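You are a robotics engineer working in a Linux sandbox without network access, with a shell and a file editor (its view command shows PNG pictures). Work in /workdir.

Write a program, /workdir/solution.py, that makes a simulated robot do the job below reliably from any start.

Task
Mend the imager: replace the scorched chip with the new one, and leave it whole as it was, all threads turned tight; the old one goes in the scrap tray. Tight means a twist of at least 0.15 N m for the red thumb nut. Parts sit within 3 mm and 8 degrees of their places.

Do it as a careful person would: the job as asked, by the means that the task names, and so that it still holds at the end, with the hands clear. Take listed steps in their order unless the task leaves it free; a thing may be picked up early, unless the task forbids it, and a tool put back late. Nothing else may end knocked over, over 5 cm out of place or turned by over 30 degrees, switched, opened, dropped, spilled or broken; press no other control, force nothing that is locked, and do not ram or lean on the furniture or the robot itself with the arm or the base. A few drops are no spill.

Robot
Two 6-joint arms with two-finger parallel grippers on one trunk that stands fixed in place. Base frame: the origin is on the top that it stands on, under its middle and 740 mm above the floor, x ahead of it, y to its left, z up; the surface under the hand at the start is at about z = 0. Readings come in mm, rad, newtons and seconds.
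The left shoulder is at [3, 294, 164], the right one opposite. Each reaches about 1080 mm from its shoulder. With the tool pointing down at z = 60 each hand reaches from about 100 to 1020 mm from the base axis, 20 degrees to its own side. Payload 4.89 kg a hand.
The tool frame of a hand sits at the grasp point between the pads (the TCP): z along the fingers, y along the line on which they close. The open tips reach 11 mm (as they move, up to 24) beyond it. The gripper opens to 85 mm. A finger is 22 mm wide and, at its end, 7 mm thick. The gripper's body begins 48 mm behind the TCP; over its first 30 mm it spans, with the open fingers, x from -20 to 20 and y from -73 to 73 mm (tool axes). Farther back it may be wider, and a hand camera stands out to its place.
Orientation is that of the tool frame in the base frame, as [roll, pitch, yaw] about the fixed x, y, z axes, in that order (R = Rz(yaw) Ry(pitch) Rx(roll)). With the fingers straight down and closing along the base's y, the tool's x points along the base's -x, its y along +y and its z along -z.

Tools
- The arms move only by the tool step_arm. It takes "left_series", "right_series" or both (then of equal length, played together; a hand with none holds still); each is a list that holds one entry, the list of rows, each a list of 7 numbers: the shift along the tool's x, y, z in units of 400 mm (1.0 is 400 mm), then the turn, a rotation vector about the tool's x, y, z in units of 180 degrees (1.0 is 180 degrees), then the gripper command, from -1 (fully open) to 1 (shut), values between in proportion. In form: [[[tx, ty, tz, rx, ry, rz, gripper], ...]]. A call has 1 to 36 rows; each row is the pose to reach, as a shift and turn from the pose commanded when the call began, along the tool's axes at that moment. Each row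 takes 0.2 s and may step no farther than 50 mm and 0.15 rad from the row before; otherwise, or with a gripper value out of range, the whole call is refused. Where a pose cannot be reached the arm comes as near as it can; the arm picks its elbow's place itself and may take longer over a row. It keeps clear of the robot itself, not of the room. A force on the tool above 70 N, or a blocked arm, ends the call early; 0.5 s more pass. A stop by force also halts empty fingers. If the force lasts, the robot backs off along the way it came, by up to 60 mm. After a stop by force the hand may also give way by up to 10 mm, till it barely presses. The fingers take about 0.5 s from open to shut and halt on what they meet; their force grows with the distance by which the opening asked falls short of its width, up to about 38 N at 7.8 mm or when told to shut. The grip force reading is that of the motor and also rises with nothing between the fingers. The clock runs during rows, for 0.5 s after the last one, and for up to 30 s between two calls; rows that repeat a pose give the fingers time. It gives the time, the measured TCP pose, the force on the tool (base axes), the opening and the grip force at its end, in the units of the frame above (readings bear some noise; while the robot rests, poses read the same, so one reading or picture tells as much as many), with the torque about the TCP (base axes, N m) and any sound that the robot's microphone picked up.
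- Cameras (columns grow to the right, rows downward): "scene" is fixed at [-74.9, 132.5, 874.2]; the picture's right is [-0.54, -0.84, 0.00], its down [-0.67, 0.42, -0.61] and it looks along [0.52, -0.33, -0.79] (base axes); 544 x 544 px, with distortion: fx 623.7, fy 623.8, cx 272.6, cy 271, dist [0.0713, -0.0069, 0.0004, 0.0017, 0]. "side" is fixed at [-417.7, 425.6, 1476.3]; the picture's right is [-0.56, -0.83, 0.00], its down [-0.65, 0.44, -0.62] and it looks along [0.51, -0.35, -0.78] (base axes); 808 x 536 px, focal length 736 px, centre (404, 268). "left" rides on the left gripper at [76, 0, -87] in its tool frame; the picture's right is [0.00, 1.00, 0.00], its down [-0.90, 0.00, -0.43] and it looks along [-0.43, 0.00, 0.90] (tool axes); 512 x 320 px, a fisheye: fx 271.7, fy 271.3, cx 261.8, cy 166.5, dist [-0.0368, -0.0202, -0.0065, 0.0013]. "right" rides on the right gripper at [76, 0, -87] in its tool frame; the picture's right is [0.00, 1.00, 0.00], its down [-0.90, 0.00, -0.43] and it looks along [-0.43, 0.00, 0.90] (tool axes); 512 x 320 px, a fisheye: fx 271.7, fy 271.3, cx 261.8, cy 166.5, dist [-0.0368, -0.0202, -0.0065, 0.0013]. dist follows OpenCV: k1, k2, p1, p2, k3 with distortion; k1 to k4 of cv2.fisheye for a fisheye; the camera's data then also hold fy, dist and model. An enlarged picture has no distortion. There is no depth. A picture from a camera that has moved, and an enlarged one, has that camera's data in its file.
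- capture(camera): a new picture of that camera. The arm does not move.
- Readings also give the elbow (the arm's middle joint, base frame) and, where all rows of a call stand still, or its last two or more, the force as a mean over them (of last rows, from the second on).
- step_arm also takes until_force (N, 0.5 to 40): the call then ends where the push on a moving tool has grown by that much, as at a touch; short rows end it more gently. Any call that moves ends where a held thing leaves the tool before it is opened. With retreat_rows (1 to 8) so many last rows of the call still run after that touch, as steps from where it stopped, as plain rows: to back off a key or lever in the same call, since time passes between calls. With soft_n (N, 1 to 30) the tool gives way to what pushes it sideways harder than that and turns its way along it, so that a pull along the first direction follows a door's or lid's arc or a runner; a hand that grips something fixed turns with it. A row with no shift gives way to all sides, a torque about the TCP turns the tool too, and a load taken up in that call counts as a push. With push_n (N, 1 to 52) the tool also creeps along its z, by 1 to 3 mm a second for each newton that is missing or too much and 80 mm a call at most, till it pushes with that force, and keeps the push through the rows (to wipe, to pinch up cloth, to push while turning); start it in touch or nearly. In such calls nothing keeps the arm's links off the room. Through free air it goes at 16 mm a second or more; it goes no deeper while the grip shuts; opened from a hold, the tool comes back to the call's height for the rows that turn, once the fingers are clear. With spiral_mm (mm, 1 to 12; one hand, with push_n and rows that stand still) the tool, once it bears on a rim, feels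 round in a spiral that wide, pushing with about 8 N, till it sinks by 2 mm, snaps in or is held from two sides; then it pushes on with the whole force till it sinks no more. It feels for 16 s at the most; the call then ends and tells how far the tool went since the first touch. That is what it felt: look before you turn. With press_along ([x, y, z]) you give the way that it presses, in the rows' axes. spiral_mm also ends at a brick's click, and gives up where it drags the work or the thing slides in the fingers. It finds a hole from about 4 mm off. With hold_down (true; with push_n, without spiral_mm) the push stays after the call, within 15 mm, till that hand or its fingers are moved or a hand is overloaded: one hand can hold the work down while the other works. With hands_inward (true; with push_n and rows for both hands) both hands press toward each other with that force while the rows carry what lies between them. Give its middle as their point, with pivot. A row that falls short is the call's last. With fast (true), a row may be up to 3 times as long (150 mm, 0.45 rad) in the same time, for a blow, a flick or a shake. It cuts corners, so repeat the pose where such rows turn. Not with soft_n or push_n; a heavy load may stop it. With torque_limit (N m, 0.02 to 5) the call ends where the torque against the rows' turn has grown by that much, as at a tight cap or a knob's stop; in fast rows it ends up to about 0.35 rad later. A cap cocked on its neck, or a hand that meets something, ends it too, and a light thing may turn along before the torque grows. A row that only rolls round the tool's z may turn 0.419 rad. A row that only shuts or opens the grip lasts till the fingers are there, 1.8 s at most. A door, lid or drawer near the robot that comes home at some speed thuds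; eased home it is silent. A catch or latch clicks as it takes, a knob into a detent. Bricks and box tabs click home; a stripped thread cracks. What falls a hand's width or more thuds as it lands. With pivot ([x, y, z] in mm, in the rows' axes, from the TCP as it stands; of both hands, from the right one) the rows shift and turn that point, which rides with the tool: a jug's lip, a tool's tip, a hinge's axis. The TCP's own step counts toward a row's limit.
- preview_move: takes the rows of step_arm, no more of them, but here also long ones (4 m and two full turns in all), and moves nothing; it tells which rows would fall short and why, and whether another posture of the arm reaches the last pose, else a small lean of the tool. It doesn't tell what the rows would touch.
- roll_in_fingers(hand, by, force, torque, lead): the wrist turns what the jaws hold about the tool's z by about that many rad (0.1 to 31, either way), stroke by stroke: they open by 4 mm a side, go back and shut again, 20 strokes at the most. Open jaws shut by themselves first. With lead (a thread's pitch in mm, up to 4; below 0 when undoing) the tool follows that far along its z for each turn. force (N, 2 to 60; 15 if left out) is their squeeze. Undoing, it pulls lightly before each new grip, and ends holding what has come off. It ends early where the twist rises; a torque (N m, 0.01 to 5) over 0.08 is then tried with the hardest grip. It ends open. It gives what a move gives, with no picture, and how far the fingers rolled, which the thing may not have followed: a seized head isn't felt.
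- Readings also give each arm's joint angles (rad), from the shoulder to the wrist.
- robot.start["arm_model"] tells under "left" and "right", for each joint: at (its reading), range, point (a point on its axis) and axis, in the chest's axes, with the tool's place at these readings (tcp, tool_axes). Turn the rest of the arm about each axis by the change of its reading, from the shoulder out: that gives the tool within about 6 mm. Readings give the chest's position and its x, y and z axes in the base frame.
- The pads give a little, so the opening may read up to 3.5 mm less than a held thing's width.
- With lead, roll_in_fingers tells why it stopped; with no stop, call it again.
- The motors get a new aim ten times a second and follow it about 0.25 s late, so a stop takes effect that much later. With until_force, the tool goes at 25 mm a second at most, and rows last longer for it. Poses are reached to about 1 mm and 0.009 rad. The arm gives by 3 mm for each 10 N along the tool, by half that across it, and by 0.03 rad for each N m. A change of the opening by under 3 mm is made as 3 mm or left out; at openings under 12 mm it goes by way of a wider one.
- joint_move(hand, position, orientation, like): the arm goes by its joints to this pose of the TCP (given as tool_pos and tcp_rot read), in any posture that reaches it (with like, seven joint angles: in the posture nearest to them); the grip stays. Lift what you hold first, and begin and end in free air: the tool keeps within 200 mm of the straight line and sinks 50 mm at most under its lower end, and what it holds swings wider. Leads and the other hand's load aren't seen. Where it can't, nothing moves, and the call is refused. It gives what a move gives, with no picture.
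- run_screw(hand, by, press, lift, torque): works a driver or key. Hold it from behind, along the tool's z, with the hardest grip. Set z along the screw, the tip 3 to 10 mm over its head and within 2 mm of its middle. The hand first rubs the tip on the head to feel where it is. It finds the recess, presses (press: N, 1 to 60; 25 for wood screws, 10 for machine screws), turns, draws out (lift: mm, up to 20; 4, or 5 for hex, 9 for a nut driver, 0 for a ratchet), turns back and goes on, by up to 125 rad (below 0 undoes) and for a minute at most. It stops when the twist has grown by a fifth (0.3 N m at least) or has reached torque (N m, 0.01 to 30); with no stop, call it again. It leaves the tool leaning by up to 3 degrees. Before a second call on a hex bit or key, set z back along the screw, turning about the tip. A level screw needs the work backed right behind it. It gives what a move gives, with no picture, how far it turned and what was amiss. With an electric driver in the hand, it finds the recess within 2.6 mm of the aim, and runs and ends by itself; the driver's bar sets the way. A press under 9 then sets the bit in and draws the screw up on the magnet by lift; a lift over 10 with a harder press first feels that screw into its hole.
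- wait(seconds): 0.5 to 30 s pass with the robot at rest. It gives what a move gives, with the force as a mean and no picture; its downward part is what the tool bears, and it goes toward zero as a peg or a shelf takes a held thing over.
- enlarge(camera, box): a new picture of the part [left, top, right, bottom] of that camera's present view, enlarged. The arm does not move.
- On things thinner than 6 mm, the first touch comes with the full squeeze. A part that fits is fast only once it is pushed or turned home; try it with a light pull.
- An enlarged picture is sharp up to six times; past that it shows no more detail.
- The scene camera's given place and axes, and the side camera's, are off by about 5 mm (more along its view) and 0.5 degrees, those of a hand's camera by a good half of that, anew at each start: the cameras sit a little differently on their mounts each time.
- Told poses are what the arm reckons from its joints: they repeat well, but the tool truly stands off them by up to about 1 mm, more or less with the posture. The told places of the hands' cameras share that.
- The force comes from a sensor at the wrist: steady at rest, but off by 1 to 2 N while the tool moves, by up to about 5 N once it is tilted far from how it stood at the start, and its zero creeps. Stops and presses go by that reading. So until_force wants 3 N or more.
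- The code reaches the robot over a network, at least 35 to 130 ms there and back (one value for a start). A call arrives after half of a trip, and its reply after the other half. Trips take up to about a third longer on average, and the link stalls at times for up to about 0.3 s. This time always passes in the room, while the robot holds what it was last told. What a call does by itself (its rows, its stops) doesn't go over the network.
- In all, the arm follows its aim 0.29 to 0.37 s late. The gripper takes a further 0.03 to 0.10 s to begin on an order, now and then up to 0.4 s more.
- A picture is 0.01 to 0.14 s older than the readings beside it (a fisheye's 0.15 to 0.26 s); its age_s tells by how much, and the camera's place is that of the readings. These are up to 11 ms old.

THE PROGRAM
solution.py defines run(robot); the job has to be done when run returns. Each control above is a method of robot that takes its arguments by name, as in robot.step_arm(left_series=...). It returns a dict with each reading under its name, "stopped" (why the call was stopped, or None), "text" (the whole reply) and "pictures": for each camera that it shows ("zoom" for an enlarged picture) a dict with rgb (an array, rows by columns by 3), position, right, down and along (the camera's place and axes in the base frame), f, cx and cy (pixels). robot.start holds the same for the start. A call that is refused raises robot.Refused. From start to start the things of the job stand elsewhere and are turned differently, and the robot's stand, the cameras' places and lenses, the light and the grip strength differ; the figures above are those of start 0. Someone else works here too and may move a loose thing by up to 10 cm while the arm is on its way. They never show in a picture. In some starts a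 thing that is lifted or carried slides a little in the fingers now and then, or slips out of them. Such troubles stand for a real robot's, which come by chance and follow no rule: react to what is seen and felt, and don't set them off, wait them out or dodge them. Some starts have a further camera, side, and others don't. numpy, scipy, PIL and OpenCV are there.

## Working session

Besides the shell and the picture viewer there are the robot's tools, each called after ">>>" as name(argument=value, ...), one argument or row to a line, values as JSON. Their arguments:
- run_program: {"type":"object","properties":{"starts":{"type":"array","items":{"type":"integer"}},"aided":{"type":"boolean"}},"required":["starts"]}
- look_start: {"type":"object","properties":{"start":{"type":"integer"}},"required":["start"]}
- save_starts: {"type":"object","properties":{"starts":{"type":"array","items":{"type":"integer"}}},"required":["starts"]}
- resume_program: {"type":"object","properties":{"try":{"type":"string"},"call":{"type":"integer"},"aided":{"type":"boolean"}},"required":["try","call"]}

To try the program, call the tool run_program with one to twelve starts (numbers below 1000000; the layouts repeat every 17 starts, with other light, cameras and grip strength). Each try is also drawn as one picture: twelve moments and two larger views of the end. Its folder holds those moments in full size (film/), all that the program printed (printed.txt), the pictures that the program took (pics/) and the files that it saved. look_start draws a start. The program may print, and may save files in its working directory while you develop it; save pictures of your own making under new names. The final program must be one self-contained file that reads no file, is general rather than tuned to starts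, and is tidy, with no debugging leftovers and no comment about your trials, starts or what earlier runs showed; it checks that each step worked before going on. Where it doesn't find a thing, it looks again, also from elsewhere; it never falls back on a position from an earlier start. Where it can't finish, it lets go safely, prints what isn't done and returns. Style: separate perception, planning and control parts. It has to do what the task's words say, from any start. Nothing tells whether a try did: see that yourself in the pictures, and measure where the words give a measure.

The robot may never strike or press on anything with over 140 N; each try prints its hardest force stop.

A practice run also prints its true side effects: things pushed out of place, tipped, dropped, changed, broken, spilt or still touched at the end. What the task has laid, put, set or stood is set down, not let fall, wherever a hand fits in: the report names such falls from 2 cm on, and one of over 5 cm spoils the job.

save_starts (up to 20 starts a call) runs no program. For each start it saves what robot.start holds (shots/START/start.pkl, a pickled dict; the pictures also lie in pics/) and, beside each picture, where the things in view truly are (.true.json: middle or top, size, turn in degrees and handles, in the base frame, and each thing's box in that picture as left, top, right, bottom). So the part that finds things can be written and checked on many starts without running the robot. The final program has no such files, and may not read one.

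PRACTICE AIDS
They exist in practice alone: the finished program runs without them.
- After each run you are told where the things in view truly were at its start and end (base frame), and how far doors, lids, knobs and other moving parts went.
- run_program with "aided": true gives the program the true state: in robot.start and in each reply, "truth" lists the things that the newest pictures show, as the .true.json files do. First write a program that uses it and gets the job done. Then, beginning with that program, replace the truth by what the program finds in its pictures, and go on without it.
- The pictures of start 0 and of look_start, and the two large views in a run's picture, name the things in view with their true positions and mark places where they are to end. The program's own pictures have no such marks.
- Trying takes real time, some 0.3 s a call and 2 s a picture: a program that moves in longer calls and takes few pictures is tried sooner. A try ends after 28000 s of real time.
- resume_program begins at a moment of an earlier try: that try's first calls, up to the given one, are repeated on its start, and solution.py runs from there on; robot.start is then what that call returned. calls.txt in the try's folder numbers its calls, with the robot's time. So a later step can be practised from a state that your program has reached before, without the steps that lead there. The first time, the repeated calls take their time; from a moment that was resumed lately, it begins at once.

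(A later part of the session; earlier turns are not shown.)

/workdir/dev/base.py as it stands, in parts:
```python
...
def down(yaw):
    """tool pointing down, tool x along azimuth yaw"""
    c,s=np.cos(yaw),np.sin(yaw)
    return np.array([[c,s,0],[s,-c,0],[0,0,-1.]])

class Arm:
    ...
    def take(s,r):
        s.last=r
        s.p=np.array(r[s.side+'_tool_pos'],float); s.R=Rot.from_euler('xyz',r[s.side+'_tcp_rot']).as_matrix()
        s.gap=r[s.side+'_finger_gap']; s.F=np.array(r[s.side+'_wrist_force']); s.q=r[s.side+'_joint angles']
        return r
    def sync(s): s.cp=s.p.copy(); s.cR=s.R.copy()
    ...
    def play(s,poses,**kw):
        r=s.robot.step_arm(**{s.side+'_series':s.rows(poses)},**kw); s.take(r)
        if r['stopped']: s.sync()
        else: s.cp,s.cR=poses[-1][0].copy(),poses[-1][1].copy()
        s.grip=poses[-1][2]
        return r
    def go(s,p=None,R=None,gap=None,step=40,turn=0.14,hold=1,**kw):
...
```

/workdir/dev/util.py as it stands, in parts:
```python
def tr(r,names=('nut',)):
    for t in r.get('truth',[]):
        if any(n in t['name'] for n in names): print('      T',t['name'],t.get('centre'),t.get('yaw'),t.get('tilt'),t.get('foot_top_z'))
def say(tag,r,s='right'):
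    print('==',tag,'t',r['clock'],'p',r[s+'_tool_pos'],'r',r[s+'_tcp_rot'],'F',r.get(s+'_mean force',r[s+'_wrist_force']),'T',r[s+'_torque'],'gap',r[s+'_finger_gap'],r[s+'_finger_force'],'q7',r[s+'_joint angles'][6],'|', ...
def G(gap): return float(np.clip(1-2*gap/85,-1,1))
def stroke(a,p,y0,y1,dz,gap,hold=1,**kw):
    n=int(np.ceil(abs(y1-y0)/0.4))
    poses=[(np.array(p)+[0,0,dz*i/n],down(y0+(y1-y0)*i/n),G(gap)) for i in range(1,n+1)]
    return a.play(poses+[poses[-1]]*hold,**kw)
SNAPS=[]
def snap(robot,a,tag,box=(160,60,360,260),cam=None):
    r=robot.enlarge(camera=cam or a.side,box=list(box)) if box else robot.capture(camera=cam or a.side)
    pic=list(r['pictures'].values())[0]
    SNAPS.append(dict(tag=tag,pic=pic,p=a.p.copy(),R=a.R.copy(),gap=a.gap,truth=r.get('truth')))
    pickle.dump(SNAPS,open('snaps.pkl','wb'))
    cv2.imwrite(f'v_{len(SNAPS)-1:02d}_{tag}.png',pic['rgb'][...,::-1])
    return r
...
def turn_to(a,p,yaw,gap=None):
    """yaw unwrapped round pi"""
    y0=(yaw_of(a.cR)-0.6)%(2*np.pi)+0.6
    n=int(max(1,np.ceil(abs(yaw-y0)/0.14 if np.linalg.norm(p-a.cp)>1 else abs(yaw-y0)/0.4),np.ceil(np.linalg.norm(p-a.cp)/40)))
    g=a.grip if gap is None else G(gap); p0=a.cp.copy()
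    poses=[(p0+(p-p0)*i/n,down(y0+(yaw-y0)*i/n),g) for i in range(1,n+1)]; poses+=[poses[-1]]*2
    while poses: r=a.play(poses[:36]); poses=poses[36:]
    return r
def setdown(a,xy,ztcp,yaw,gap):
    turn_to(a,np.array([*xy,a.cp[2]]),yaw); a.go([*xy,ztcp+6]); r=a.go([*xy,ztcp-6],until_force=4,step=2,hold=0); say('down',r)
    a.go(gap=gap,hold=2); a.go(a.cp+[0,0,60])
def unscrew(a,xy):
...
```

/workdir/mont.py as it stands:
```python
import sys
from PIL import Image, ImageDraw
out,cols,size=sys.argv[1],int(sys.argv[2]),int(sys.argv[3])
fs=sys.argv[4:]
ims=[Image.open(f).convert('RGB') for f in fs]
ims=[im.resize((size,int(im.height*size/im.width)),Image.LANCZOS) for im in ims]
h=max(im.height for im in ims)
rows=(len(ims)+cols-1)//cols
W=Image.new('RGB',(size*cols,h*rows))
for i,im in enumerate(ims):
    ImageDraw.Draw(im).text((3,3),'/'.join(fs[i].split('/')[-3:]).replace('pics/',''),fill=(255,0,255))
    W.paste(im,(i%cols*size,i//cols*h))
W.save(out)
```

```bash
cd /workdir; cat > dev/e9.py <<'EOF'
LOG=open('log.txt','w')
def print(*a): LOG.write(' '.join(map(str,a))+'\n'); LOG.flush()
def nut_test(robot):
    a=Arm(robot,'right'); l=Arm(robot,'left')
    l.go(l.cp+[0,0,60]); l.go([450,250,380])
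    a.go(a.cp+[0,0,20])
    # hand seen by the other hand's camera
    turn_to(a,np.array([400,-60,200.]),np.pi,34)
    Rl=Rot.from_euler('x',-1.3).as_matrix()@down(np.pi/2)
    l.go([400,260,330],Rl)
    for y in (np.pi,3*np.pi/2,np.pi/2):
        turn_to(a,np.array([400,-60,200.]),y,34); r=robot.enlarge(camera='left',box=[100,0,420,320]); pic=r['pictures']['zoom']
        SNAPS.append(dict(tag='hand',pic=pic,p=a.p.copy(),R=a.R.copy(),gap=a.gap)); cv2.imwrite(f'v_{len(SNAPS)-1:02d}_hand.png',pic['rgb'][...,::-1])
    l.go([450,300,380],down(np.pi))
    xy=np.array([342.2,-63.5])
    unscrew(a,xy); r=snap(robot,a,'heldnut',(200,150,330,280)); tr(r)
    yc=np.pi+0.6
    for d in ((0,0),(1,0),(2,0),(3,0),(0,1),(0,2),(0,3),(0,0)):
        a.go([*(xy+d),146],step=10); p=a.p.copy(); r=a.go([*(xy+d),125],until_force=4,step=2,hold=0); r=a.go(hold=2); print(d,p,'->',a.p,r['right_mean force']); a.go([*a.cp[:2],146],step=8)
    a.go([*xy,146]); a.go([*xy,125],until_force=4,step=2,hold=0); p=np.array([*xy,a.cp[2]])
    r=a.go(gap=36,hold=2); say('open',r); r=snap(robot,a,'loosenut',(200,150,330,280)); tr(r)
    for i in range(12):
        a.go(gap=0,hold=2); r=stroke(a,p,yc+2.6,yc-2.6,-0.66,0,hold=0,torque_limit=0.1); say('in %d'%i,r)
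        if r['stopped']: break
        p=p-[0,0,0.66]
        if i<3: r=a.go(p+[0,0,2.5],hold=3); say('pull',r); a.go(p)
        r=a.go(p,gap=36,hold=1); r=stroke(a,p,yc-2.6,yc+2.6,0,36,hold=0)
        r=snap(robot,a,'nut',(200,150,330,280)); tr(r)
    r=a.go(hold=3); say('rest',r)
    for k in range(14):
        a.go(gap=36,hold=1); turn_to(a,p,yc+1.0,36); r=a.go(hold=3); say('free',r); a.go(gap=0,hold=2); r=a.go(hold=3); say('shut',r)
        for j in range(1,8):
            r=a.go(p,down(yc+1.0-0.1*j),hold=3); say(' turn %d'%j,r)
        if k>=2: break
    a.go(gap=36,hold=1); a.go(a.cp+[0,0,50]); r=snap(robot,a,'end'); tr(r)
def grab(a,xy,z,open_):
    turn_to(a,np.array([*xy,150.]),3*np.pi/2,open_); a.go([*xy,z+12]); a.go([*xy,z],until_force=5,step=4); r=a.go(gap=0,hold=3); say('grip',r)
    a.go([*xy,z+45],step=6); a.go([*xy,160])
def probe(a,xy,z0,z1,offs,f=6):
    for d in offs:
        a.go([*(xy+d),z0],step=10); p=a.p.copy(); r=a.go([*(xy+d),z1],until_force=f,step=3,hold=0); r=a.go(hold=2); print(d,p,'->',a.p,r['right_mean force'],r['right_torque'],r['right_finger_gap']); a.go([*a.cp[:2],z0],step=8)
def stack_test(robot):
    a=Arm(robot,'right'); l=Arm(robot,'left'); l.go(l.cp+[0,0,60]); l.go([450,250,380]); a.go(a.cp+[0,0,20]); C=np.array([342.2,-100.5]); Y=3*np.pi/2
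    a.go([342,-100,250])
    unscrew(a,C+(0,37)); setdown(a,(440,-20),45,2*np.pi,40); a.go(a.cp+[0,0,70])
    unscrew(a,C-(0,37)); setdown(a,(440,-90),45,2*np.pi,40); a.go(a.cp+[0,0,70])
    grab(a,C,108.5,50); print('cooler'); probe(a,C,128,100,[(0,0),(1.5,0),(2.5,0),(0,1.5),(0,2.5)]); a.go([*C,160]); setdown(a,(410,70),28.5,Y,50); a.go(a.cp+[0,0,80])
    grab(a,C+(0,43),99,40); print('plate'); probe(a,C+(0,43),128,92,[(0,0),(1,0),(2,0),(0,1),(0,2)]); a.go([*C,160]); setdown(a,(330,160),27,Y,40); a.go(a.cp+[0,0,80])
    grab(a,C,92,72); print('board'); probe(a,C,124,86,[(0,0),(1,0),(2,0),(3,0),(0,1),(0,2),(0,3)]); a.go([*C,160]); setdown(a,(320,40),22,Y,72); a.go(a.cp+[0,0,80])
    grab(a,C,86.5,52); print('frame'); probe(a,C,126,80,[(0,0),(1,0),(2,0),(3,0),(0,1),(0,2),(0,3)]); a.go([*C,160]); setdown(a,(235,60),24.5,Y,52); a.go(a.cp+[0,0,80])
    grab(a,C,79.5,48); r=snap(robot,a,'held_chip',(170,130,360,320)); print('chip'); probe(a,C,90,72,[(0,0),(1,0),(1.6,0),(2.3,0),(-1,0),(-1.6,0),(-2.3,0),(0,1),(0,1.6),(0,2.3),(0,-1),(0,-1.6),(0,-2.3),(0,0)])
    a.go([*C,150]); setdown(a,(388,-273),31,Y,48); r=snap(robot,a,'end'); tr(r,('',))
def run(robot):
    chip=[t for t in robot.start['truth'] if t['name']=='new chip'][0]
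    (nut_test if chip['centre'][0]>230 else stack_test)(robot)
EOF
cat dev/base.py dev/util.py dev/e9.py > solution.py
```

```text
(no output)
```

>>> run_program(
  starts=[0,4],
  aided=true,
)

```text
start 0: the program ran to its end; ended at 292 s after 168 calls; force stops 0; side effects: none; picture: runs/010_start0/film.png
truly, at the start (base frame, mm): new chip middle [271.0, -152.0, 9.0], turned 52.0 degrees; chip driver board middle [342.0, -100.0, 76.0], turned -90.0 degrees; backing plate middle [342.0, -100.0, 76.0], turned -90.0 degrees; finned chip cooler middle [342.0, -100.0, 90.0], turned -90.0 degrees; red thumb nut middle [342.0, -63.0, 101.0], turned -90.0 degrees; red thumb nut middle [342.0, -137.0, 101.0], turned -90.0 degrees; scrap tray top [400.0, -335.0, 4.0], turned -90.0 degrees; imager leaflet middle [643.0, -51.0, 133.0], turned -82.0 degrees; scrap tray middle [400.0, -335.0, 13.0], turned -90.0 degrees; chip carrier middle [275.0, -315.0, 6.0], turned -90.0 degrees
truly, at the end (base frame, mm): new chip middle [271.0, -152.0, 9.0], turned 52.0 degrees; chip driver board middle [342.0, -101.0, 76.0], turned -90.0 degrees; backing plate middle [342.0, -101.0, 76.0], turned -90.0 degrees; finned chip cooler middle [342.0, -101.0, 90.0], turned -90.0 degrees; red thumb nut middle [342.0, -63.0, 101.0], turned 11.0 degrees; red thumb nut middle [342.0, -137.0, 101.0], turned -90.0 degrees; scrap tray top [400.0, -335.0, 4.0], turned -90.0 degrees; imager leaflet middle [643.0, -51.0, 133.0], turned -82.0 degrees; chip carrier middle [275.0, -315.0, 6.0], turned -90.0 degrees; scrap tray middle [400.0, -335.0, 13.0], turned -90.0 degrees

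start 4: the program ran to its end; ended at 505 s after 307 calls; force stops 0; side effects: none; picture: runs/010_start4/film.png
truly, at the start (base frame, mm): new chip middle [179.0, -55.0, 5.0], turned 63.0 degrees; chip driver board middle [342.0, -100.0, 76.0], turned -90.0 degrees; backing plate middle [342.0, -100.0, 76.0], turned -90.0 degrees; finned chip cooler middle [342.0, -100.0, 90.0], turned -90.0 degrees; red thumb nut middle [342.0, -63.0, 101.0], turned -90.0 degrees; red thumb nut middle [342.0, -137.0, 101.0], turned -90.0 degrees; scrap tray top [388.0, -273.0, 4.0], turned -112.0 degrees; imager leaflet middle [616.0, 36.0, 133.0], turned -98.0 degrees; scrap tray middle [388.0, -273.0, 13.0], turned -112.0 degrees; chip carrier middle [275.0, -315.0, 6.0], turned -90.0 degrees
truly, at the end (base frame, mm): new chip middle [179.0, -55.0, 5.0], turned 63.0 degrees; contact frame middle [235.0, 61.0, 4.0], turned -90.0 degrees; chip driver board middle [320.0, 40.0, 15.0], turned -90.0 degrees; backing plate middle [330.0, 117.0, 4.0], turned -90.0 degrees; finned chip cooler middle [410.0, 69.0, 10.0], turned -90.0 degrees; red thumb nut middle [441.0, -21.0, 16.0], turned 96.0 degrees; red thumb nut middle [440.0, -91.0, 16.0], turned 99.0 degrees; scorched chip middle [389.0, -272.0, 9.0], turned -90.0 degrees; scrap tray top [388.0, -273.0, 4.0], turned -112.0 degrees; scrap tray middle [388.0, -273.0, 13.0], turned -112.0 degrees; chip carrier middle [275.0, -315.0, 6.0], turned -90.0 degrees; imager leaflet middle [616.0, 36.0, 133.0], turned -98.0 degrees
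```

```bash
cd /workdir; cut -c1-260 runs/010_start0/log.txt; echo; cut -c1-200 runs/010_start4/log.txt | grep -v pull; python3 mont.py pics/m.png 3 400 runs/010_start0/v_0[0-8]*.png
```

```text
== pull t 79.1 p [342.5, -63.4, 133.7] r [3.138, 0.002, 0.061] F [5.38, -0.85, -7.67] T [0.01, -0.09, -0.03] gap 22.8 37.8 q7 -2.601 |  
== pull t 90.0 p [342.6, -63.5, 134.6] r [3.14, 0.0, 0.064] F [4.81, -1.62, -7.72] T [0.03, -0.12, -0.01] gap 21.3 38.0 q7 -2.602 |  
== pull t 100.8 p [342.3, -63.7, 137.4] r [-3.14, 0.0, 0.056] F [0.21, -0.68, -0.79] T [0.11, 0.02, -0.01] gap 22.8 38.0 q7 -2.595 |  
      T red thumb nut [342.0, -63.0, 137.0] 99.0 0 [121.0, 153.0]
      T red thumb nut [342.0, -137.0, 101.0] -90.0 0 [85.0, 117.0]
(0, 0) [341.9 -63.7 146.1] -> [342.3 -63.6 135.3] [0.55, -0.5, -0.05]
(1, 0) [342.1 -63.6 146.1] -> [342.2 -63.5 135.5] [0.34, -0.48, 0.25]
(2, 0) [344.7 -63.5 146.2] -> [344.8 -63.4 139.5] [0.33, -0.51, 0.09]
(3, 0) [344.5 -63.4 145.7] -> [344.6 -63.4 139.5] [0.57, -0.38, 0.04]
(0, 1) [343.  -62.3 146.4] -> [342.6 -62.7 138.9] [0.58, -1.29, -0.11]
(0, 2) [342.6 -61.2 146.2] -> [342.4 -61.4 139.6] [0.35, -0.93, 0.04]
(0, 3) [342.2 -59.9 145.5] -> [342.2 -59.9 139.5] [0.4, -0.65, 0.13]
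(0, 0) [342.1 -63.9 145.6] -> [342.1 -63.8 135.4] [0.27, -0.65, 0.11]
== open t 151.3 p [342.1, -63.7, 135.6] r [-3.141, 0.0, 0.059] F [0.38, -0.87, 0.26] T [0.11, 0.06, -0.01] gap 36.5 0.0 q7 -2.599 |  
      T red thumb nut [342.0, -63.0, 106.0] 104.0 0 [90.0, 122.0]
      T red thumb nut [342.0, -137.0, 101.0] -90.0 0 [85.0, 117.0]
== in 0 t 157.1 p [342.4, -63.5, 135.1] r [3.14, 0.004, 1.136] F [-1.1, -2.4, 0.6] T [0.04, 0.09, -0.01] gap 22.4 37.4 q7 2.609 |  
== pull t 158.6 p [342.3, -63.5, 135.1] r [3.14, 0.002, 1.138] F [1.07, -0.08, -5.81] T [0.07, 0.03, -0.02] gap 22.4 37.7 q7 2.608 |  
      T red thumb nut [342.0, -63.0, 105.0] 170.0 0 [89.0, 121.0]
      T red thumb nut [342.0, -137.0, 101.0] -90.0 0 [85.0, 117.0]
== in 1 t 169.3 p [342.3, -63.6, 134.3] r [-3.14, 0.0, 1.145] F [0.3, -0.4, -0.3] T [0.05, 0.03, 0.02] gap 21.3 37.9 q7 2.599 |  
== pull t 170.8 p [342.3, -63.6, 134.4] r [-3.14, 0.0, 1.143] F [1.1, 0.01, -6.22] T [0.08, 0.01, 0.0] gap 21.3 37.5 q7 2.601 |  
      T red thumb nut [342.0, -63.0, 104.0] -136.0 0 [88.0, 120.0]
      T red thumb nut [342.0, -137.0, 101.0] -90.0 0 [85.0, 117.0]
== in 2 t 181.7 p [342.1, -63.6, 133.4] r [3.138, 0.002, 1.138] F [0.2, -0.9, -0.3] T [0.1, 0.05, 0.02] gap 22.8 37.5 q7 2.608 |  
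== pull t 183.2 p [342.1, -63.6, 133.4] r [3.138, 0.002, 1.138] F [1.32, -0.01, -8.86] T [0.09, 0.05, -0.02] gap 22.8 37.8 q7 2.608 |  
      T red thumb nut [342.0, -63.0, 104.0] -74.0 0 [88.0, 120.0]
      T red thumb nut [342.0, -137.0, 101.0] -90.0 0 [85.0, 117.0]
== in 3 t 194.8 p [342.1, -63.5, 132.8] r [3.138, 0.001, 1.147] F [0.2, -0.9, -0.3] T [0.1, 0.0, 0.02] gap 21.3 38.0 q7 2.601 |  
      T red thumb nut [342.0, -63.0, 103.0] -1.0 0 [87.0, 119.0]
      T red thumb nut [342.0, -137.0, 101.0] -90.0 0 [85.0, 117.0]
== in 4 t 205.2 p [342.0, -63.7, 132.1] r [3.138, 0.0, 1.138] F [-0.3, -1.1, -0.4] T [0.14, -0.03, 0.03] gap 22.8 37.7 q7 2.608 |  
      T red thumb nut [342.0, -63.0, 102.0] 60.0 0 [86.0, 118.0]
      T red thumb nut [342.0, -137.0, 101.0] -90.0 0 [85.0, 117.0]
== in 5 t 214.9 p [342.1, -63.6, 131.7] r [3.14, 0.0, 1.138] F [-0.2, -1.2, 0.3] T [0.04, -0.13, 0.02] gap 21.3 37.5 q7 2.606 |  
      T red thumb nut [342.0, -63.0, 102.0] 133.0 0 [86.0, 118.0]
      T red thumb nut [342.0, -137.0, 101.0] -90.0 0 [85.0, 117.0]
== in 6 t 224.5 p [342.2, -63.5, 130.8] r [3.14, 0.002, 1.141] F [-0.1, -1.1, -0.2] T [0.13, -0.01, 0.03] gap 22.8 37.4 q7 2.604 |  
      T red thumb nut [342.0, -63.0, 101.0] -165.0 0 [85.0, 117.0]
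      T red thumb nut [342.0, -137.0, 101.0] -90.0 0 [85.0, 117.0]
== in 7 t 233.1 p [342.2, -63.5, 130.5] r [-3.138, 0.002, -1.866] F [0.1, -0.9, 0.4] T [0.09, 0.07, -0.1] gap 21.3 37.7 q7 -0.672 | stopped in row 6 (right hand): the torque grew by the amount asked; the commanded pose is now the measured one 
== rest t 234.6 p [342.2, -63.6, 130.5] r [-3.138, 0.002, -1.864] F [0.19, -0.79, 0.11] T [0.07, 0.02, -0.05] gap 21.3 37.7 q7 -0.675 |  
== free t 238.8 p [342.2, -63.5, 131.5] r [-3.138, 0.002, -1.543] F [0.54, -0.83, -0.16] T [0.12, 0.06, 0.0] gap 36.5 0.1 q7 -0.997 |  
== shut t 241.8 p [342.2, -63.5, 131.7] r [-3.141, 0.002, -1.543] F [0.91, -0.88, 0.51] T [0.1, 0.15, 0.0] gap 22.8 37.9 q7 -0.998 |  
==  turn 1 t 243.3 p [342.3, -63.5, 131.7] r [-3.141, 0.002, -1.634] F [-0.01, -1.25, 2.69] T [0.1, 0.11, 0.08] gap 22.8 37.8 q7 -0.908 |  
==  turn 2 t 244.8 p [342.3, -63.5, 131.7] r [3.142, 0.0, -1.735] F [0.06, -1.52, 2.97] T [0.13, -0.02, 0.09] gap 22.8 37.8 q7 -0.806 |  
==  turn 3 t 246.4 p [342.3, -63.4, 131.7] r [3.142, 0.0, -1.836] F [0.03, -1.42, 2.8] T [0.12, 0.08, 0.08] gap 22.8 37.5 q7 -0.703 |  
==  turn 4 t 247.9 p [342.4, -63.3, 131.6] r [-3.142, 0.0, -1.934] F [0.2, -0.84, 2.48] T [0.14, 0.06, 0.03] gap 22.8 37.6 q7 -0.607 |  
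==  turn 5 t 249.4 p [342.4, -63.4, 131.5] r [-3.142, 0.002, -2.039] F [0.4, -1.19, 0.31] T [0.14, -0.01, -0.04] gap 22.4 37.8 q7 -0.501 |  
==  turn 6 t 250.9 p [342.4, -63.4, 131.5] r [-3.141, 0.002, -2.137] F [0.39, -0.69, 0.0] T [0.08, 0.07, -0.08] gap 21.7 38.2 q7 -0.403 |  
==  turn 7 t 252.4 p [342.5, -63.3, 131.5] r [-3.142, 0.0, -2.236] F [0.49, -1.06, -0.12] T [0.23, 0.1, 0.05] gap 21.3 37.8 q7 -0.305 |  
== free t 256.8 p [342.5, -63.3, 131.4] r [3.14, 0.0, -1.536] F [0.3, -0.91, -0.18] T [0.13, 0.05, -0.01] gap 36.5 0.1 q7 -1.004 |  
== shut t 259.9 p [342.3, -63.3, 131.5] r [3.138, 0.0, -1.532] F [-0.66, -1.06, 0.22] T [0.13, 0.06, 0.1] gap 21.7 37.7 q7 -1.007 |  
==  turn 1 t 261.5 p [342.3, -63.3, 131.5] r [3.14, 0.0, -1.635] F [0.08, -0.92, -0.05] T [0.04, -0.07, 0.1] gap 21.7 38.1 q7 -0.904 |  
==  turn 2 t 263.0 p [342.3, -63.2, 131.5] r [3.141, 0.0, -1.733] F [0.29, -1.02, -0.1] T [0.08, -0.02, 0.07] gap 21.7 37.7 q7 -0.805 |  
==  turn 3 t 264.5 p [342.3, -63.2, 131.5] r [-3.14, -0.002, -1.833] F [0.55, -0.81, -0.21] T [0.14, 0.05, 0.14] gap 21.7 37.3 q7 -0.705 |  
==  turn 4 t 266.0 p [342.3, -63.2, 131.5] r [-3.14, -0.002, -1.93] F [0.54, -0.94, -0.3] T [0.01, -0.01, 0.18] gap 21.7 37.7 q7 -0.607 |  
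==  turn 5 t 267.5 p [342.4, -63.2, 131.5] r [-3.138, -0.002, -2.033] F [0.47, -1.3, -0.14] T [0.03, -0.02, 0.1] gap 21.7 37.7 q7 -0.504 |  
==  turn 6 t 269.2 p [342.4, -63.2, 131.5] r [-3.136, -0.002, -2.129] F [0.32, -0.99, -0.43] T [0.06, -0.01, 0.15] gap 21.7 38.0 q7 -0.407 |  
==  turn 7 t 270.8 p [342.5, -63.2, 131.5] r [-3.138, -0.003, -2.234] F [0.54, -0.99, -0.16] T [0.13, 0.04, 0.21] gap 21.7 38.3 q7 -0.304 |  
== free t 275.1 p [342.5, -63.2, 131.4] r [-3.14, -0.005, -1.538] F [0.17, -0.64, -0.19] T [0.11, 0.06, 0.01] gap 36.5 0.1 q7 -0.998 |  
== shut t 278.2 p [342.3, -63.1, 131.5] r [-3.141, -0.005, -1.534] F [-0.87, -0.57, 0.28] T [0.09, 0.16, 0.11] gap 22.0 37.4 q7 -1.002 |  
==  turn 1 t 279.8 p [342.3, -63.1, 131.5] r [-3.142, -0.005, -1.632] F [0.19, -0.95, -0.32] T [0.17, 0.16, 0.17] gap 22.0 37.6 q7 -0.906 |  
==  turn 2 t 281.3 p [342.3, -63.2, 131.5] r [-3.14, -0.001, -1.731] F [0.56, -1.24, -0.2] T [0.07, 0.08, 0.21] gap 22.0 37.5 q7 -0.806 |  
==  turn 3 t 282.8 p [342.3, -63.2, 131.5] r [-3.14, 0.0, -1.827] F [0.33, -1.34, -0.4] T [0.24, 0.08, 0.26] gap 22.0 37.8 q7 -0.71 |  
==  turn 4 t 284.3 p [342.4, -63.1, 131.5] r [-3.14, 0.0, -1.932] F [0.74, -0.87, -0.33] T [0.05, 0.04, 0.19] gap 22.4 38.0 q7 -0.607 |  
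==  turn 5 t 285.9 p [342.4, -63.1, 131.4] r [-3.14, 0.0, -2.035] F [0.73, -0.9, -0.36] T [0.11, 0.04, 0.16] gap 22.8 38.5 q7 -0.503 |  
==  turn 6 t 287.4 p [342.3, -63.4, 131.4] r [-3.14, 0.002, -2.131] F [0.92, -0.26, -0.34] T [0.16, 0.09, 0.09] gap 22.8 37.5 q7 -0.408 |  
==  turn 7 t 288.9 p [342.3, -63.5, 131.4] r [-3.14, 0.002, -2.234] F [0.11, -1.05, -0.27] T [0.21, 0.12, 0.01] gap 22.8 38.3 q7 -0.305 |  
      T red thumb nut [342.0, -63.0, 101.0] 11.0 0 [85.0, 117.0]
      T red thumb nut [342.0, -137.0, 101.0] -90.0 0 [85.0, 117.0]

== down t 94.3 p [440.3, -19.6, 45.4] r [3.141, -0.003, -0.002] F [0.0, 0.0, 0.6] T [0.0, -0.03, 0.0] gap 22.8 42.8 q7 -2.574 | stopped in row 6 (right hand): the force on the tool changed by as much 
== down t 190.7 p [440.4, -90.7, 46.1] r [-3.141, 0.0, 0.002] F [0.6, 0.3, 0.4] T [-0.02, 0.02, 0.0] gap 22.8 42.9 q7 -2.698 | stopped in row 5 (right hand): the force on the tool changed by as much a
== grip t 202.4 p [342.6, -99.5, 109.2] r [3.136, 0.0, -1.569] F [0.06, -0.14, 0.05] T [0.0, 0.01, 0.0] gap 34.1 42.5 q7 -1.045 |  
cooler
(0, 0) [ 342.2 -100.   128.4] -> [342.1 -99.4 112.6] [-0.18, 0.2, -0.94] [0.01, -0.02, -0.01] 34.1
(1.5, 0) [ 343.5 -101.6  128.5] -> [ 343.6 -100.9  122.6] [0.06, 0.19, 0.35] [-0.03, -0.01, -0.02] 34.1
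(2.5, 0) [ 344.4 -100.5  128.5] -> [ 344.4 -100.8  122.6] [-0.18, 0.1, 0.38] [0.01, -0.04, 0.02] 34.1
(0, 1.5) [342.3 -99.1 127.6] -> [342.9 -98.8 112.4] [-0.36, -0.17, 0.12] [0.03, -0.03, 0.01] 34.1
(0, 2.5) [342.  -97.9 127.9] -> [341.9 -98.5 112.5] [-0.22, -0.16, 0.23] [0.0, -0.07, 0.0] 34.1
== down t 240.1 p [409.9, 70.1, 28.3] r [-3.14, 0.002, -1.569] F [0.4, 0.1, 1.0] T [-0.1, 0.04, 0.01] gap 34.1 42.5 q7 -0.846 | stopped in row 6 (right hand): the force on the tool changed by as much 
== grip t 250.4 p [342.0, -56.8, 99.0] r [3.142, -0.005, -1.578] F [-0.29, 0.33, 0.59] T [-0.02, -0.07, 0.01] gap 27.9 42.8 q7 -0.946 |  
plate
(0, 0) [342.1 -56.8 128.5] -> [342.2 -56.5  99.1] [0.14, 0.21, 0.6] [0.01, -0.05, -0.01] 27.9
(1, 0) [342.5 -57.6 128.1] -> [342.6 -57.2 119.9] [-1.7, 1.91, -0.12] [0.07, 0.03, -0.02] 27.9
(2, 0) [344.5 -58.2 128.2] -> [345.1 -57.6 120.8] [-0.05, 0.34, 0.66] [-0.03, -0.07, 0.0] 27.9
(0, 1) [342.  -57.1 127.6] -> [342.3 -56.8  98.7] [-0.21, 0.28, 0.79] [0.0, -0.08, 0.0] 27.9
(0, 2) [341.6 -56.1 128. ] -> [341.8 -55.9  98.5] [0.61, -2.02, 0.51] [-0.03, -0.06, 0.07] 27.9
== down t 292.9 p [329.0, 160.7, 26.8] r [3.137, 0.002, -1.569] F [-0.1, 0.1, 0.8] T [0.0, -0.02, 0.0] gap 27.9 42.7 q7 -0.648 | stopped in row 6 (right hand): the force on the tool changed by as much
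== grip t 304.0 p [342.0, -100.5, 92.0] r [-3.135, -0.002, -1.569] F [-0.2, 0.0, 1.02] T [0.05, -0.05, 0.01] gap 55.2 43.2 q7 -1.042 |  
board
(0, 0) [ 341.6 -100.8  124.2] -> [ 341.7 -100.5  106.6] [0.05, 0.15, -0.46] [-0.01, -0.01, -0.01] 55.2
(1, 0) [ 343.1 -100.9  123.7] -> [ 343.  -100.5  116.3] [0.2, 0.05, 0.64] [0.05, -0.03, -0.01] 55.2
(2, 0) [ 344.6 -100.7  123.3] -> [ 344.6 -101.   116.1] [-0.31, 0.13, 0.54] [0.03, -0.07, 0.0] 55.2
(3, 0) [ 345.4 -100.4  124. ] -> [ 345.2 -100.3  116.1] [0.12, 0.07, -0.01] [0.02, 0.0, 0.0] 55.2
(0, 1) [341.8 -99.2 123.7] -> [342.  -99.6 106.2] [0.11, 0.09, 0.45] [0.01, 0.02, -0.01] 55.2
(0, 2) [342.1 -98.2 123.7] -> [342.3 -97.8 116.1] [0.03, -0.18, 0.49] [0.04, -0.01, -0.01] 55.2
(0, 3) [342.  -98.2 124.1] -> [342.1 -98.2 116.2] [-0.3, 0.01, 0.45] [0.01, -0.05, 0.0] 55.2
== down t 350.9 p [320.1, 40.1, 30.2] r [-3.14, 0.0, -1.569] F [-0.3, -0.2, 0.7] T [0.06, -0.1, -0.01] gap 55.2 42.3 q7 -0.771 | stopped in row 2 (right hand): the force on the tool changed by as much
== grip t 361.2 p [341.7, -100.6, 86.4] r [3.14, 0.005, -1.569] F [-0.04, 0.45, 0.36] T [-0.03, -0.04, -0.01] gap 36.0 42.9 q7 -1.047 |  
frame
(0, 0) [ 341.8 -100.6  125.2] -> [ 342.2 -100.5   86.2] [0.04, 0.1, 0.8] [0.03, -0.02, 0.0] 36.0
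(1, 0) [ 342.5 -100.1  126. ] -> [ 342.6 -100.3  117.5] [-0.79, 0.12, -0.21] [0.01, -0.08, 0.01] 36.0
(2, 0) [ 344.2 -100.8  126.2] -> [ 344.  -100.6  118.4] [0.06, -0.18, 0.5] [0.04, -0.02, 0.0] 36.0
(3, 0) [ 345.4 -101.   125.7] -> [ 345.4 -100.9  118.3] [-0.04, 0.46, 1.01] [-0.08, 0.0, 0.01] 36.0
(0, 1) [342.8 -99.  126. ] -> [342.6 -99.3 117.6] [-0.04, 0.04, 0.37] [-0.08, -0.01, 0.0] 36.0
(0, 2) [342.2 -98.5 126.4] -> [342.  -98.5 118.2] [-0.05, 0.06, 0.69] [-0.01, -0.02, 0.01] 36.0
(0, 3) [342.6 -97.1 125.8] -> [342.3 -97.  118. ] [-0.08, -0.02, 0.71] [0.04, -0.02, 0.01] 36.0
== down t 410.2 p [235.0, 60.7, 24.2] r [3.14, 0.004, -1.578] F [0.3, 0.0, 1.1] T [0.04, -0.02, -0.02] gap 36.0 42.7 q7 -0.607 | stopped in row 6 (right hand): the force on the tool changed by as much
== grip t 420.7 p [342.3, -100.6, 80.4] r [3.14, -0.005, -1.569] F [-1.83, 1.2, 1.01] T [0.0, 0.06, 0.0] gap 32.0 42.7 q7 -1.044 |  
chip
(0, 0) [ 343.3 -100.2   91. ] -> [ 342.8 -100.1   82.6] [-0.51, 0.06, 0.27] [0.02, -0.02, 0.0] 32.0
(1, 0) [ 343.  -100.9   90.3] -> [ 342.7 -100.8   82.6] [-0.45, -0.01, 0.38] [0.04, 0.02, 0.0] 32.0
(1.6, 0) [ 344.7 -100.6   89.9] -> [ 345.1 -100.5   84.2] [0.32, 0.24, 0.74] [-0.01, -0.01, 0.0] 32.0
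(2.3, 0) [ 344.  -101.    89.9] -> [ 343.6 -101.    83.4] [-0.56, -0.18, 0.19] [0.02, -0.01, 0.0] 32.0
(-1, 0) [341.7 -99.8  90.6] -> [341.9 -99.9  80.4] [0.13, 0.04, 0.63] [0.02, -0.01, 0.0] 32.0
(-1.6, 0) [ 340.3 -100.9   89.9] -> [ 341.3 -100.4   82.3] [2.88, 2.46, -1.53] [0.08, -0.16, 0.0] 32.0
(-2.3, 0) [ 338.8 -100.9   90.5] -> [ 338.6 -101.1   84.2] [-0.05, 0.06, 0.65] [-0.01, -0.01, 0.0] 32.0
(0, 1) [342.8 -99.5  90.1] -> [342.5 -99.4  82.4] [-0.32, -0.37, 0.63] [0.03, -0.04, -0.01] 32.0
(0, 1.6) [342.4 -99.5  90.1] -> [342.2 -99.2  82.7] [-0.02, -0.34, 0.12] [0.0, -0.03, -0.02] 32.0
(0, 2.3) [342.3 -98.   89.6] -> [342.3 -97.9  83.8] [0.38, -2.09, 0.94] [-0.01, -0.04, 0.03] 32.0
(0, -1) [ 341.7 -100.5   89.9] -> [ 341.6 -100.4   80.2] [0.1, -0.03, 0.59] [0.03, -0.01, 0.02] 32.0
(0, -1.6) [ 342.7 -102.1   89.7] -> [ 342.1 -102.5   84.2] [0.29, 0.45, 0.73] [-0.04, 0.05, 0.0] 32.0
(0, -2.3) [ 342.  -102.5   89.6] -> [ 342.  -102.7   84.1] [0.15, 0.3, 0.79] [0.0, 0.01, -0.01] 32.0
(0, 0) [ 342.5 -101.    89.9] -> [ 342.3 -100.6   82. ] [-0.14, 0.08, -0.41] [0.01, -0.05, -0.01] 32.0
== down t 502.0 p [388.9, -272.6, 31.9] r [3.14, 0.0, -1.567] F [0.2, 0.2, 0.5] T [-0.03, 0.03, 0.0] gap 32.0 42.5 q7 -1.534 | stopped in row 5 (right hand): the force on the tool changed by as much a
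      T new chip [179.0, -55.0, 5.0] 63.0 0 [0.0, 10.0]
      T chip driver board [320.0, 40.0, 15.0] -90.0 0 [8.0, 21.0]
      T backing plate [330.0, 117.0, 4.0] -90.0 0 [0.0, 8.0]
      T finned chip cooler [410.0, 69.0, 10.0] -90.0 0 [0.0, 20.0]
      T red thumb nut [441.0, -21.0, 16.0] 96.0 0 [0.0, 32.0]
      T red thumb nut [440.0, -91.0, 16.0] 99.0 0 [0.0, 32.0]
      T scorched chip [389.0, -272.0, 9.0] -90.0 0 [4.0, 14.0]
      T scrap tray None -112.0 None None
      T scrap tray [388.0, -273.0, 13.0] -112.0 0 [0.0, 25.0]
      T chip carrier [275.0, -315.0, 6.0] -90.0 0 [0.0, 11.0]
      T imager leaflet [616.0, 36.0, 133.0] -98.0 0 [0.0, 265.0]
```

View /workdir/pics/m.png

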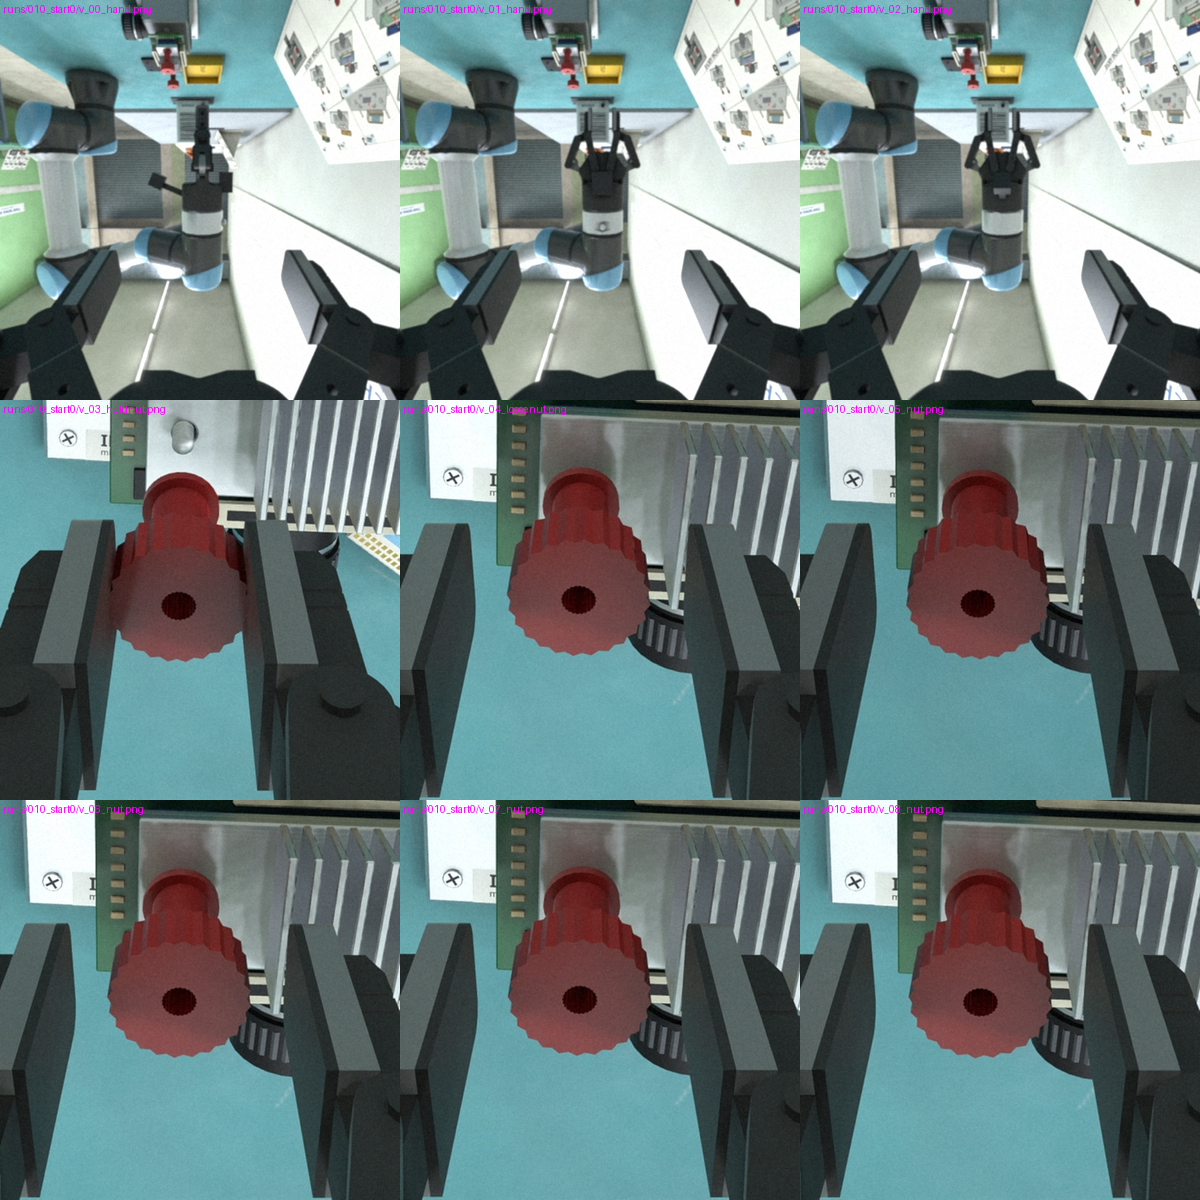

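```bash
cd /workdir; cat > dev/e10.py <<'EOF'
LOG=open('log.txt','w')
def print(*a): LOG.write(' '.join(map(str,a))+'\n'); LOG.flush()
def err(a): return np.round(a.p-a.cp,1), np.round(1000*Rot.from_matrix(a.R@a.cR.T).as_rotvec())
def txt(r): return ' | '.join(l for l in r['text'].split('\n') if not l.startswith(('left_','chest','right_j','right_e','clock','right_tool','right_tcp')))
def pos_test(robot):
    a=Arm(robot,'right'); l=Arm(robot,'left'); l.go(l.cp+[0,0,60]); l.go([450,250,380]); a.go(a.cp+[0,0,60])
    P=np.array([342.,-100,170]); Y=3*np.pi/2
    turn_to(a,P,Y,34); print('arrive',*err(a))
    for i in range(3): a.go(hold=2); print('hold',*err(a))
    for i in range(5):
        a.go(P+[0,0,10],step=10); print('up',*err(a)); a.go(P,step=10); print('down',*err(a))
    for i in range(3):
        a.go(P+[0,0,10],step=2); print('slow up',*err(a)); a.go(P,step=2); print('slow down',*err(a))
    for ax in (0,1):
        for i in range(6):
            a.go(a.cp+0.3*np.eye(3)[ax],hold=0); print('step',ax,*err(a))
    for i in range(5):
        a.go(P+np.random.uniform(-20,20,3)*[1,1,0]+[0,0,20]); a.go(P); e=[np.round(a.p-P,1)]
        for k in range(4):
            a.go(a.cp-(a.p-P),hold=1); e.append(np.round(a.p-P,1))
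        a.go(a.cp-[0,0,10],step=2); print('servo',*e,'then down',np.round(a.p-P,1))
    for i in range(4):
        a.go(P+np.random.uniform(-20,20,3)*[1,1,0]+[0,0,20]); a.go(P); e=np.round(a.p-P,1)
        poses=[(P+2*(1-k/12)*np.array([np.cos(k*1.5),np.sin(k*1.5),0]),a.cR,a.grip) for k in range(13)]; a.play(poses+[poses[-1]]); print('dither',e,*err(a))
    xy=np.array([342.2,-63.5]); yc=np.pi+0.6; p=np.array([*xy,130.])
    turn_to(a,np.array([*xy,170.]),yc-1,40); a.go(p); a.go(gap=0,hold=2); r=a.go(hold=3); say('shut',r)
    for j in range(1,12): r=a.go(p,down(yc-1+0.1*j),hold=2); say(' undo %d'%j,r)
    a.go(p,down(yc+2),turn=0.14); a.go(gap=36,hold=2)
    for t in (0.2,0.25,0.3,0.5):
        r=robot.roll_in_fingers(hand='right',by=8,lead=0.8,torque=t); a.take(r); a.sync(); print(t,r['clock'],txt(r)); r=snap(robot,a,'nut'); tr(r)
    a.grip=G(36); turn_to(a,p,yc-1,36); a.go(gap=0,hold=2); r=a.go(hold=3); say('shut',r)
    for j in range(1,16): r=a.go(p,down(yc-1+0.1*j),hold=2); say(' undo %d'%j,r)
    r=snap(robot,a,'nut'); tr(r)
    a.go(gap=36,hold=2); a.go(a.cp+[0,0,50])
def grab(a,xy,z,open_):
    turn_to(a,np.array([*xy,150.]),3*np.pi/2,open_); a.go([*xy,z+12]); a.go([*xy,z],until_force=5,step=4); r=a.go(gap=0,hold=3); say('grip',r)
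    a.go([*xy,z+45],step=6); a.go([*xy,160])
def probe(a,xy,z0,z1,offs,mode):
    R=a.cR.copy()
    for d in offs:
        a.go([*(xy+d),z0],R,step=10); p=a.p.copy(); t=a.last['clock']; still=[(a.cp,a.cR,1.)]
        if mode: r=a.play(still*3,push_n=8,spiral_mm=3)
        else: r=a.play(still*25,push_n=6,soft_n=1)
        a.sync(); print(d,p,'->',a.p,np.round(1000*Rot.from_matrix(a.R@R.T).as_rotvec()),'goal',z1,'dt',round(r['clock']-t,1),txt(r)); a.go([*a.cp[:2],z0],step=8)
    a.go(R=R)
def stack_test(robot,mode):
    a=Arm(robot,'right'); l=Arm(robot,'left'); l.go(l.cp+[0,0,60]); l.go([450,250,380]); a.go(a.cp+[0,0,20]); C=np.array([342.2,-100.5]); Y=3*np.pi/2
    a.go([342,-100,250]); O=[(0,0),(1.2,0),(0,1.5),(-1.2,-1.2),(2.5,0)]
    unscrew(a,C+(0,37)); setdown(a,(440,-20),45,2*np.pi,40); a.go(a.cp+[0,0,70])
    unscrew(a,C-(0,37)); print('nut'); probe(a,C-(0,37),143,135,O,mode); a.go(a.cp+[0,0,20]); setdown(a,(440,-90),45,2*np.pi,40); a.go(a.cp+[0,0,70])
    grab(a,C,108.5,50); print('cooler'); probe(a,C,126,108.5,O,mode); a.go([*C,160]); setdown(a,(410,70),28.5,Y,50); a.go(a.cp+[0,0,80])
    grab(a,C+(0,43),99,40); print('plate'); probe(a,C+(0,43),125,99,O,mode); r=snap(robot,a,'plate',(130,40,410,320)); tr(r,('plate',)); a.go([*C,160]); setdown(a,(330,200),27,Y,40); a.go(a.cp+[0,0,80])
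    grab(a,C,92,72); print('board'); probe(a,C,120,92,O,mode); r=snap(robot,a,'board',(130,40,410,320)); tr(r,('board',)); a.go([*C,160]); setdown(a,(320,50),22,Y,72); a.go(a.cp+[0,0,80])
    grab(a,C,86.5,52); print('frame'); probe(a,C,122,86.5,O,mode); a.go([*C,160]); setdown(a,(235,60),24.5,Y,52); a.go(a.cp+[0,0,80])
    grab(a,C,79.5,48); print('chip'); probe(a,C,87,79.5,O,mode); r=snap(robot,a,'held_chip',(170,130,360,320)); tr(r,('scorched',))
    a.go([*C,150]); setdown(a,(392,-300),31,Y,48)
def run(robot):
    chip=[t for t in robot.start['truth'] if t['name']=='new chip'][0]['centre']
    if chip[1]<-230: pos_test(robot)
    else: stack_test(robot,chip[0]>230)
EOF
cat dev/base.py dev/util.py dev/e10.py > solution.py
```

```text
(no output)
```

>>> run_program(
  starts=[0,4,15],
  aided=true,
)

```text
start 0: the program ran to its end; ended at 609 s after 253 calls; force stops 0; side effects: none; picture: runs/011_start0/film.png
truly, at the start (base frame, mm): new chip middle [271.0, -152.0, 9.0], turned 52.0 degrees; chip driver board middle [342.0, -100.0, 76.0], turned -90.0 degrees; backing plate middle [342.0, -100.0, 76.0], turned -90.0 degrees; finned chip cooler middle [342.0, -100.0, 90.0], turned -90.0 degrees; red thumb nut middle [342.0, -63.0, 101.0], turned -90.0 degrees; red thumb nut middle [342.0, -137.0, 101.0], turned -90.0 degrees; scrap tray top [400.0, -335.0, 4.0], turned -90.0 degrees; imager leaflet middle [643.0, -51.0, 133.0], turned -82.0 degrees; scrap tray middle [400.0, -335.0, 13.0], turned -90.0 degrees; chip carrier middle [275.0, -315.0, 6.0], turned -90.0 degrees
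truly, at the end (base frame, mm): new chip middle [271.0, -152.0, 9.0], turned 52.0 degrees; contact frame middle [235.0, 60.0, 4.0], turned -90.0 degrees; chip driver board middle [319.0, 50.0, 7.0], turned -90.0 degrees; backing plate middle [329.0, 156.0, 4.0], turned -90.0 degrees; finned chip cooler middle [409.0, 70.0, 10.0], turned -90.0 degrees; red thumb nut middle [440.0, -17.0, 16.0], turned 132.0 degrees; red thumb nut middle [440.0, -90.0, 16.0], turned 112.0 degrees; scorched chip middle [393.0, -300.0, 9.0], turned -90.0 degrees; scrap tray top [400.0, -335.0, 4.0], turned -90.0 degrees; scrap tray middle [400.0, -335.0, 13.0], turned -90.0 degrees; chip carrier middle [275.0, -315.0, 6.0], turned -90.0 degrees; imager leaflet middle [643.0, -51.0, 133.0], turned -82.0 degrees

start 4: the program ran to its end; ended at 547 s after 253 calls; force stops 0; side effects: none; picture: runs/011_start4/film.png
truly, at the start (base frame, mm): new chip middle [179.0, -55.0, 5.0], turned 63.0 degrees; chip driver board middle [342.0, -100.0, 76.0], turned -90.0 degrees; backing plate middle [342.0, -100.0, 76.0], turned -90.0 degrees; finned chip cooler middle [342.0, -100.0, 90.0], turned -90.0 degrees; red thumb nut middle [342.0, -63.0, 101.0], turned -90.0 degrees; red thumb nut middle [342.0, -137.0, 101.0], turned -90.0 degrees; scrap tray top [388.0, -273.0, 4.0], turned -112.0 degrees; imager leaflet middle [616.0, 36.0, 133.0], turned -98.0 degrees; scrap tray middle [388.0, -273.0, 13.0], turned -112.0 degrees; chip carrier middle [275.0, -315.0, 6.0], turned -90.0 degrees
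truly, at the end (base frame, mm): new chip middle [179.0, -55.0, 5.0], turned 63.0 degrees; contact frame middle [342.0, -100.0, 66.0], turned -90.0 degrees; chip driver board middle [305.0, -64.0, 70.0], turned -178.0 degrees; backing plate middle [331.0, 157.0, 4.0], turned -90.0 degrees; finned chip cooler middle [410.0, 70.0, 10.0], turned -90.0 degrees; red thumb nut middle [441.0, -21.0, 16.0], turned 97.0 degrees; red thumb nut middle [440.0, -92.0, 16.0], turned 99.0 degrees; scorched chip middle [342.0, -100.0, 57.0], turned -90.0 degrees; scrap tray top [391.0, -274.0, 4.0], turned -111.0 degrees; scrap tray middle [391.0, -274.0, 13.0], turned -111.0 degrees; chip carrier middle [275.0, -315.0, 6.0], turned -90.0 degrees; imager leaflet middle [616.0, 36.0, 133.0], turned -98.0 degrees

start 15: the program ran to its end; ended at 237 s after 128 calls; force stops 0; side effects: none; picture: runs/011_start15/film.png
truly, at the start (base frame, mm): new chip middle [224.0, -259.0, 11.0], turned 21.0 degrees; chip driver board middle [342.0, -100.0, 76.0], turned -90.0 degrees; backing plate middle [342.0, -100.0, 76.0], turned -90.0 degrees; finned chip cooler middle [342.0, -100.0, 90.0], turned -90.0 degrees; red thumb nut middle [342.0, -63.0, 101.0], turned -90.0 degrees; red thumb nut middle [342.0, -137.0, 101.0], turned -90.0 degrees; scrap tray top [374.0, -315.0, 4.0], turned -90.0 degrees; scrap tray middle [374.0, -315.0, 13.0], turned -90.0 degrees; imager leaflet middle [617.0, -101.0, 133.0], turned -109.0 degrees; chip carrier middle [263.0, -260.0, 6.0], turned -85.0 degrees
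truly, at the end (base frame, mm): new chip middle [224.0, -259.0, 11.0], turned 21.0 degrees; chip driver board middle [342.0, -100.0, 76.0], turned -90.0 degrees; backing plate middle [342.0, -100.0, 76.0], turned -90.0 degrees; finned chip cooler middle [342.0, -100.0, 90.0], turned -90.0 degrees; red thumb nut middle [342.0, -63.0, 101.0], turned -142.0 degrees; red thumb nut middle [342.0, -137.0, 101.0], turned -90.0 degrees; scrap tray top [374.0, -315.0, 4.0], turned -90.0 degrees; chip carrier middle [263.0, -260.0, 6.0], turned -85.0 degrees; imager leaflet middle [617.0, -101.0, 133.0], turned -109.0 degrees; scrap tray middle [374.0, -315.0, 13.0], turned -90.0 degrees
```

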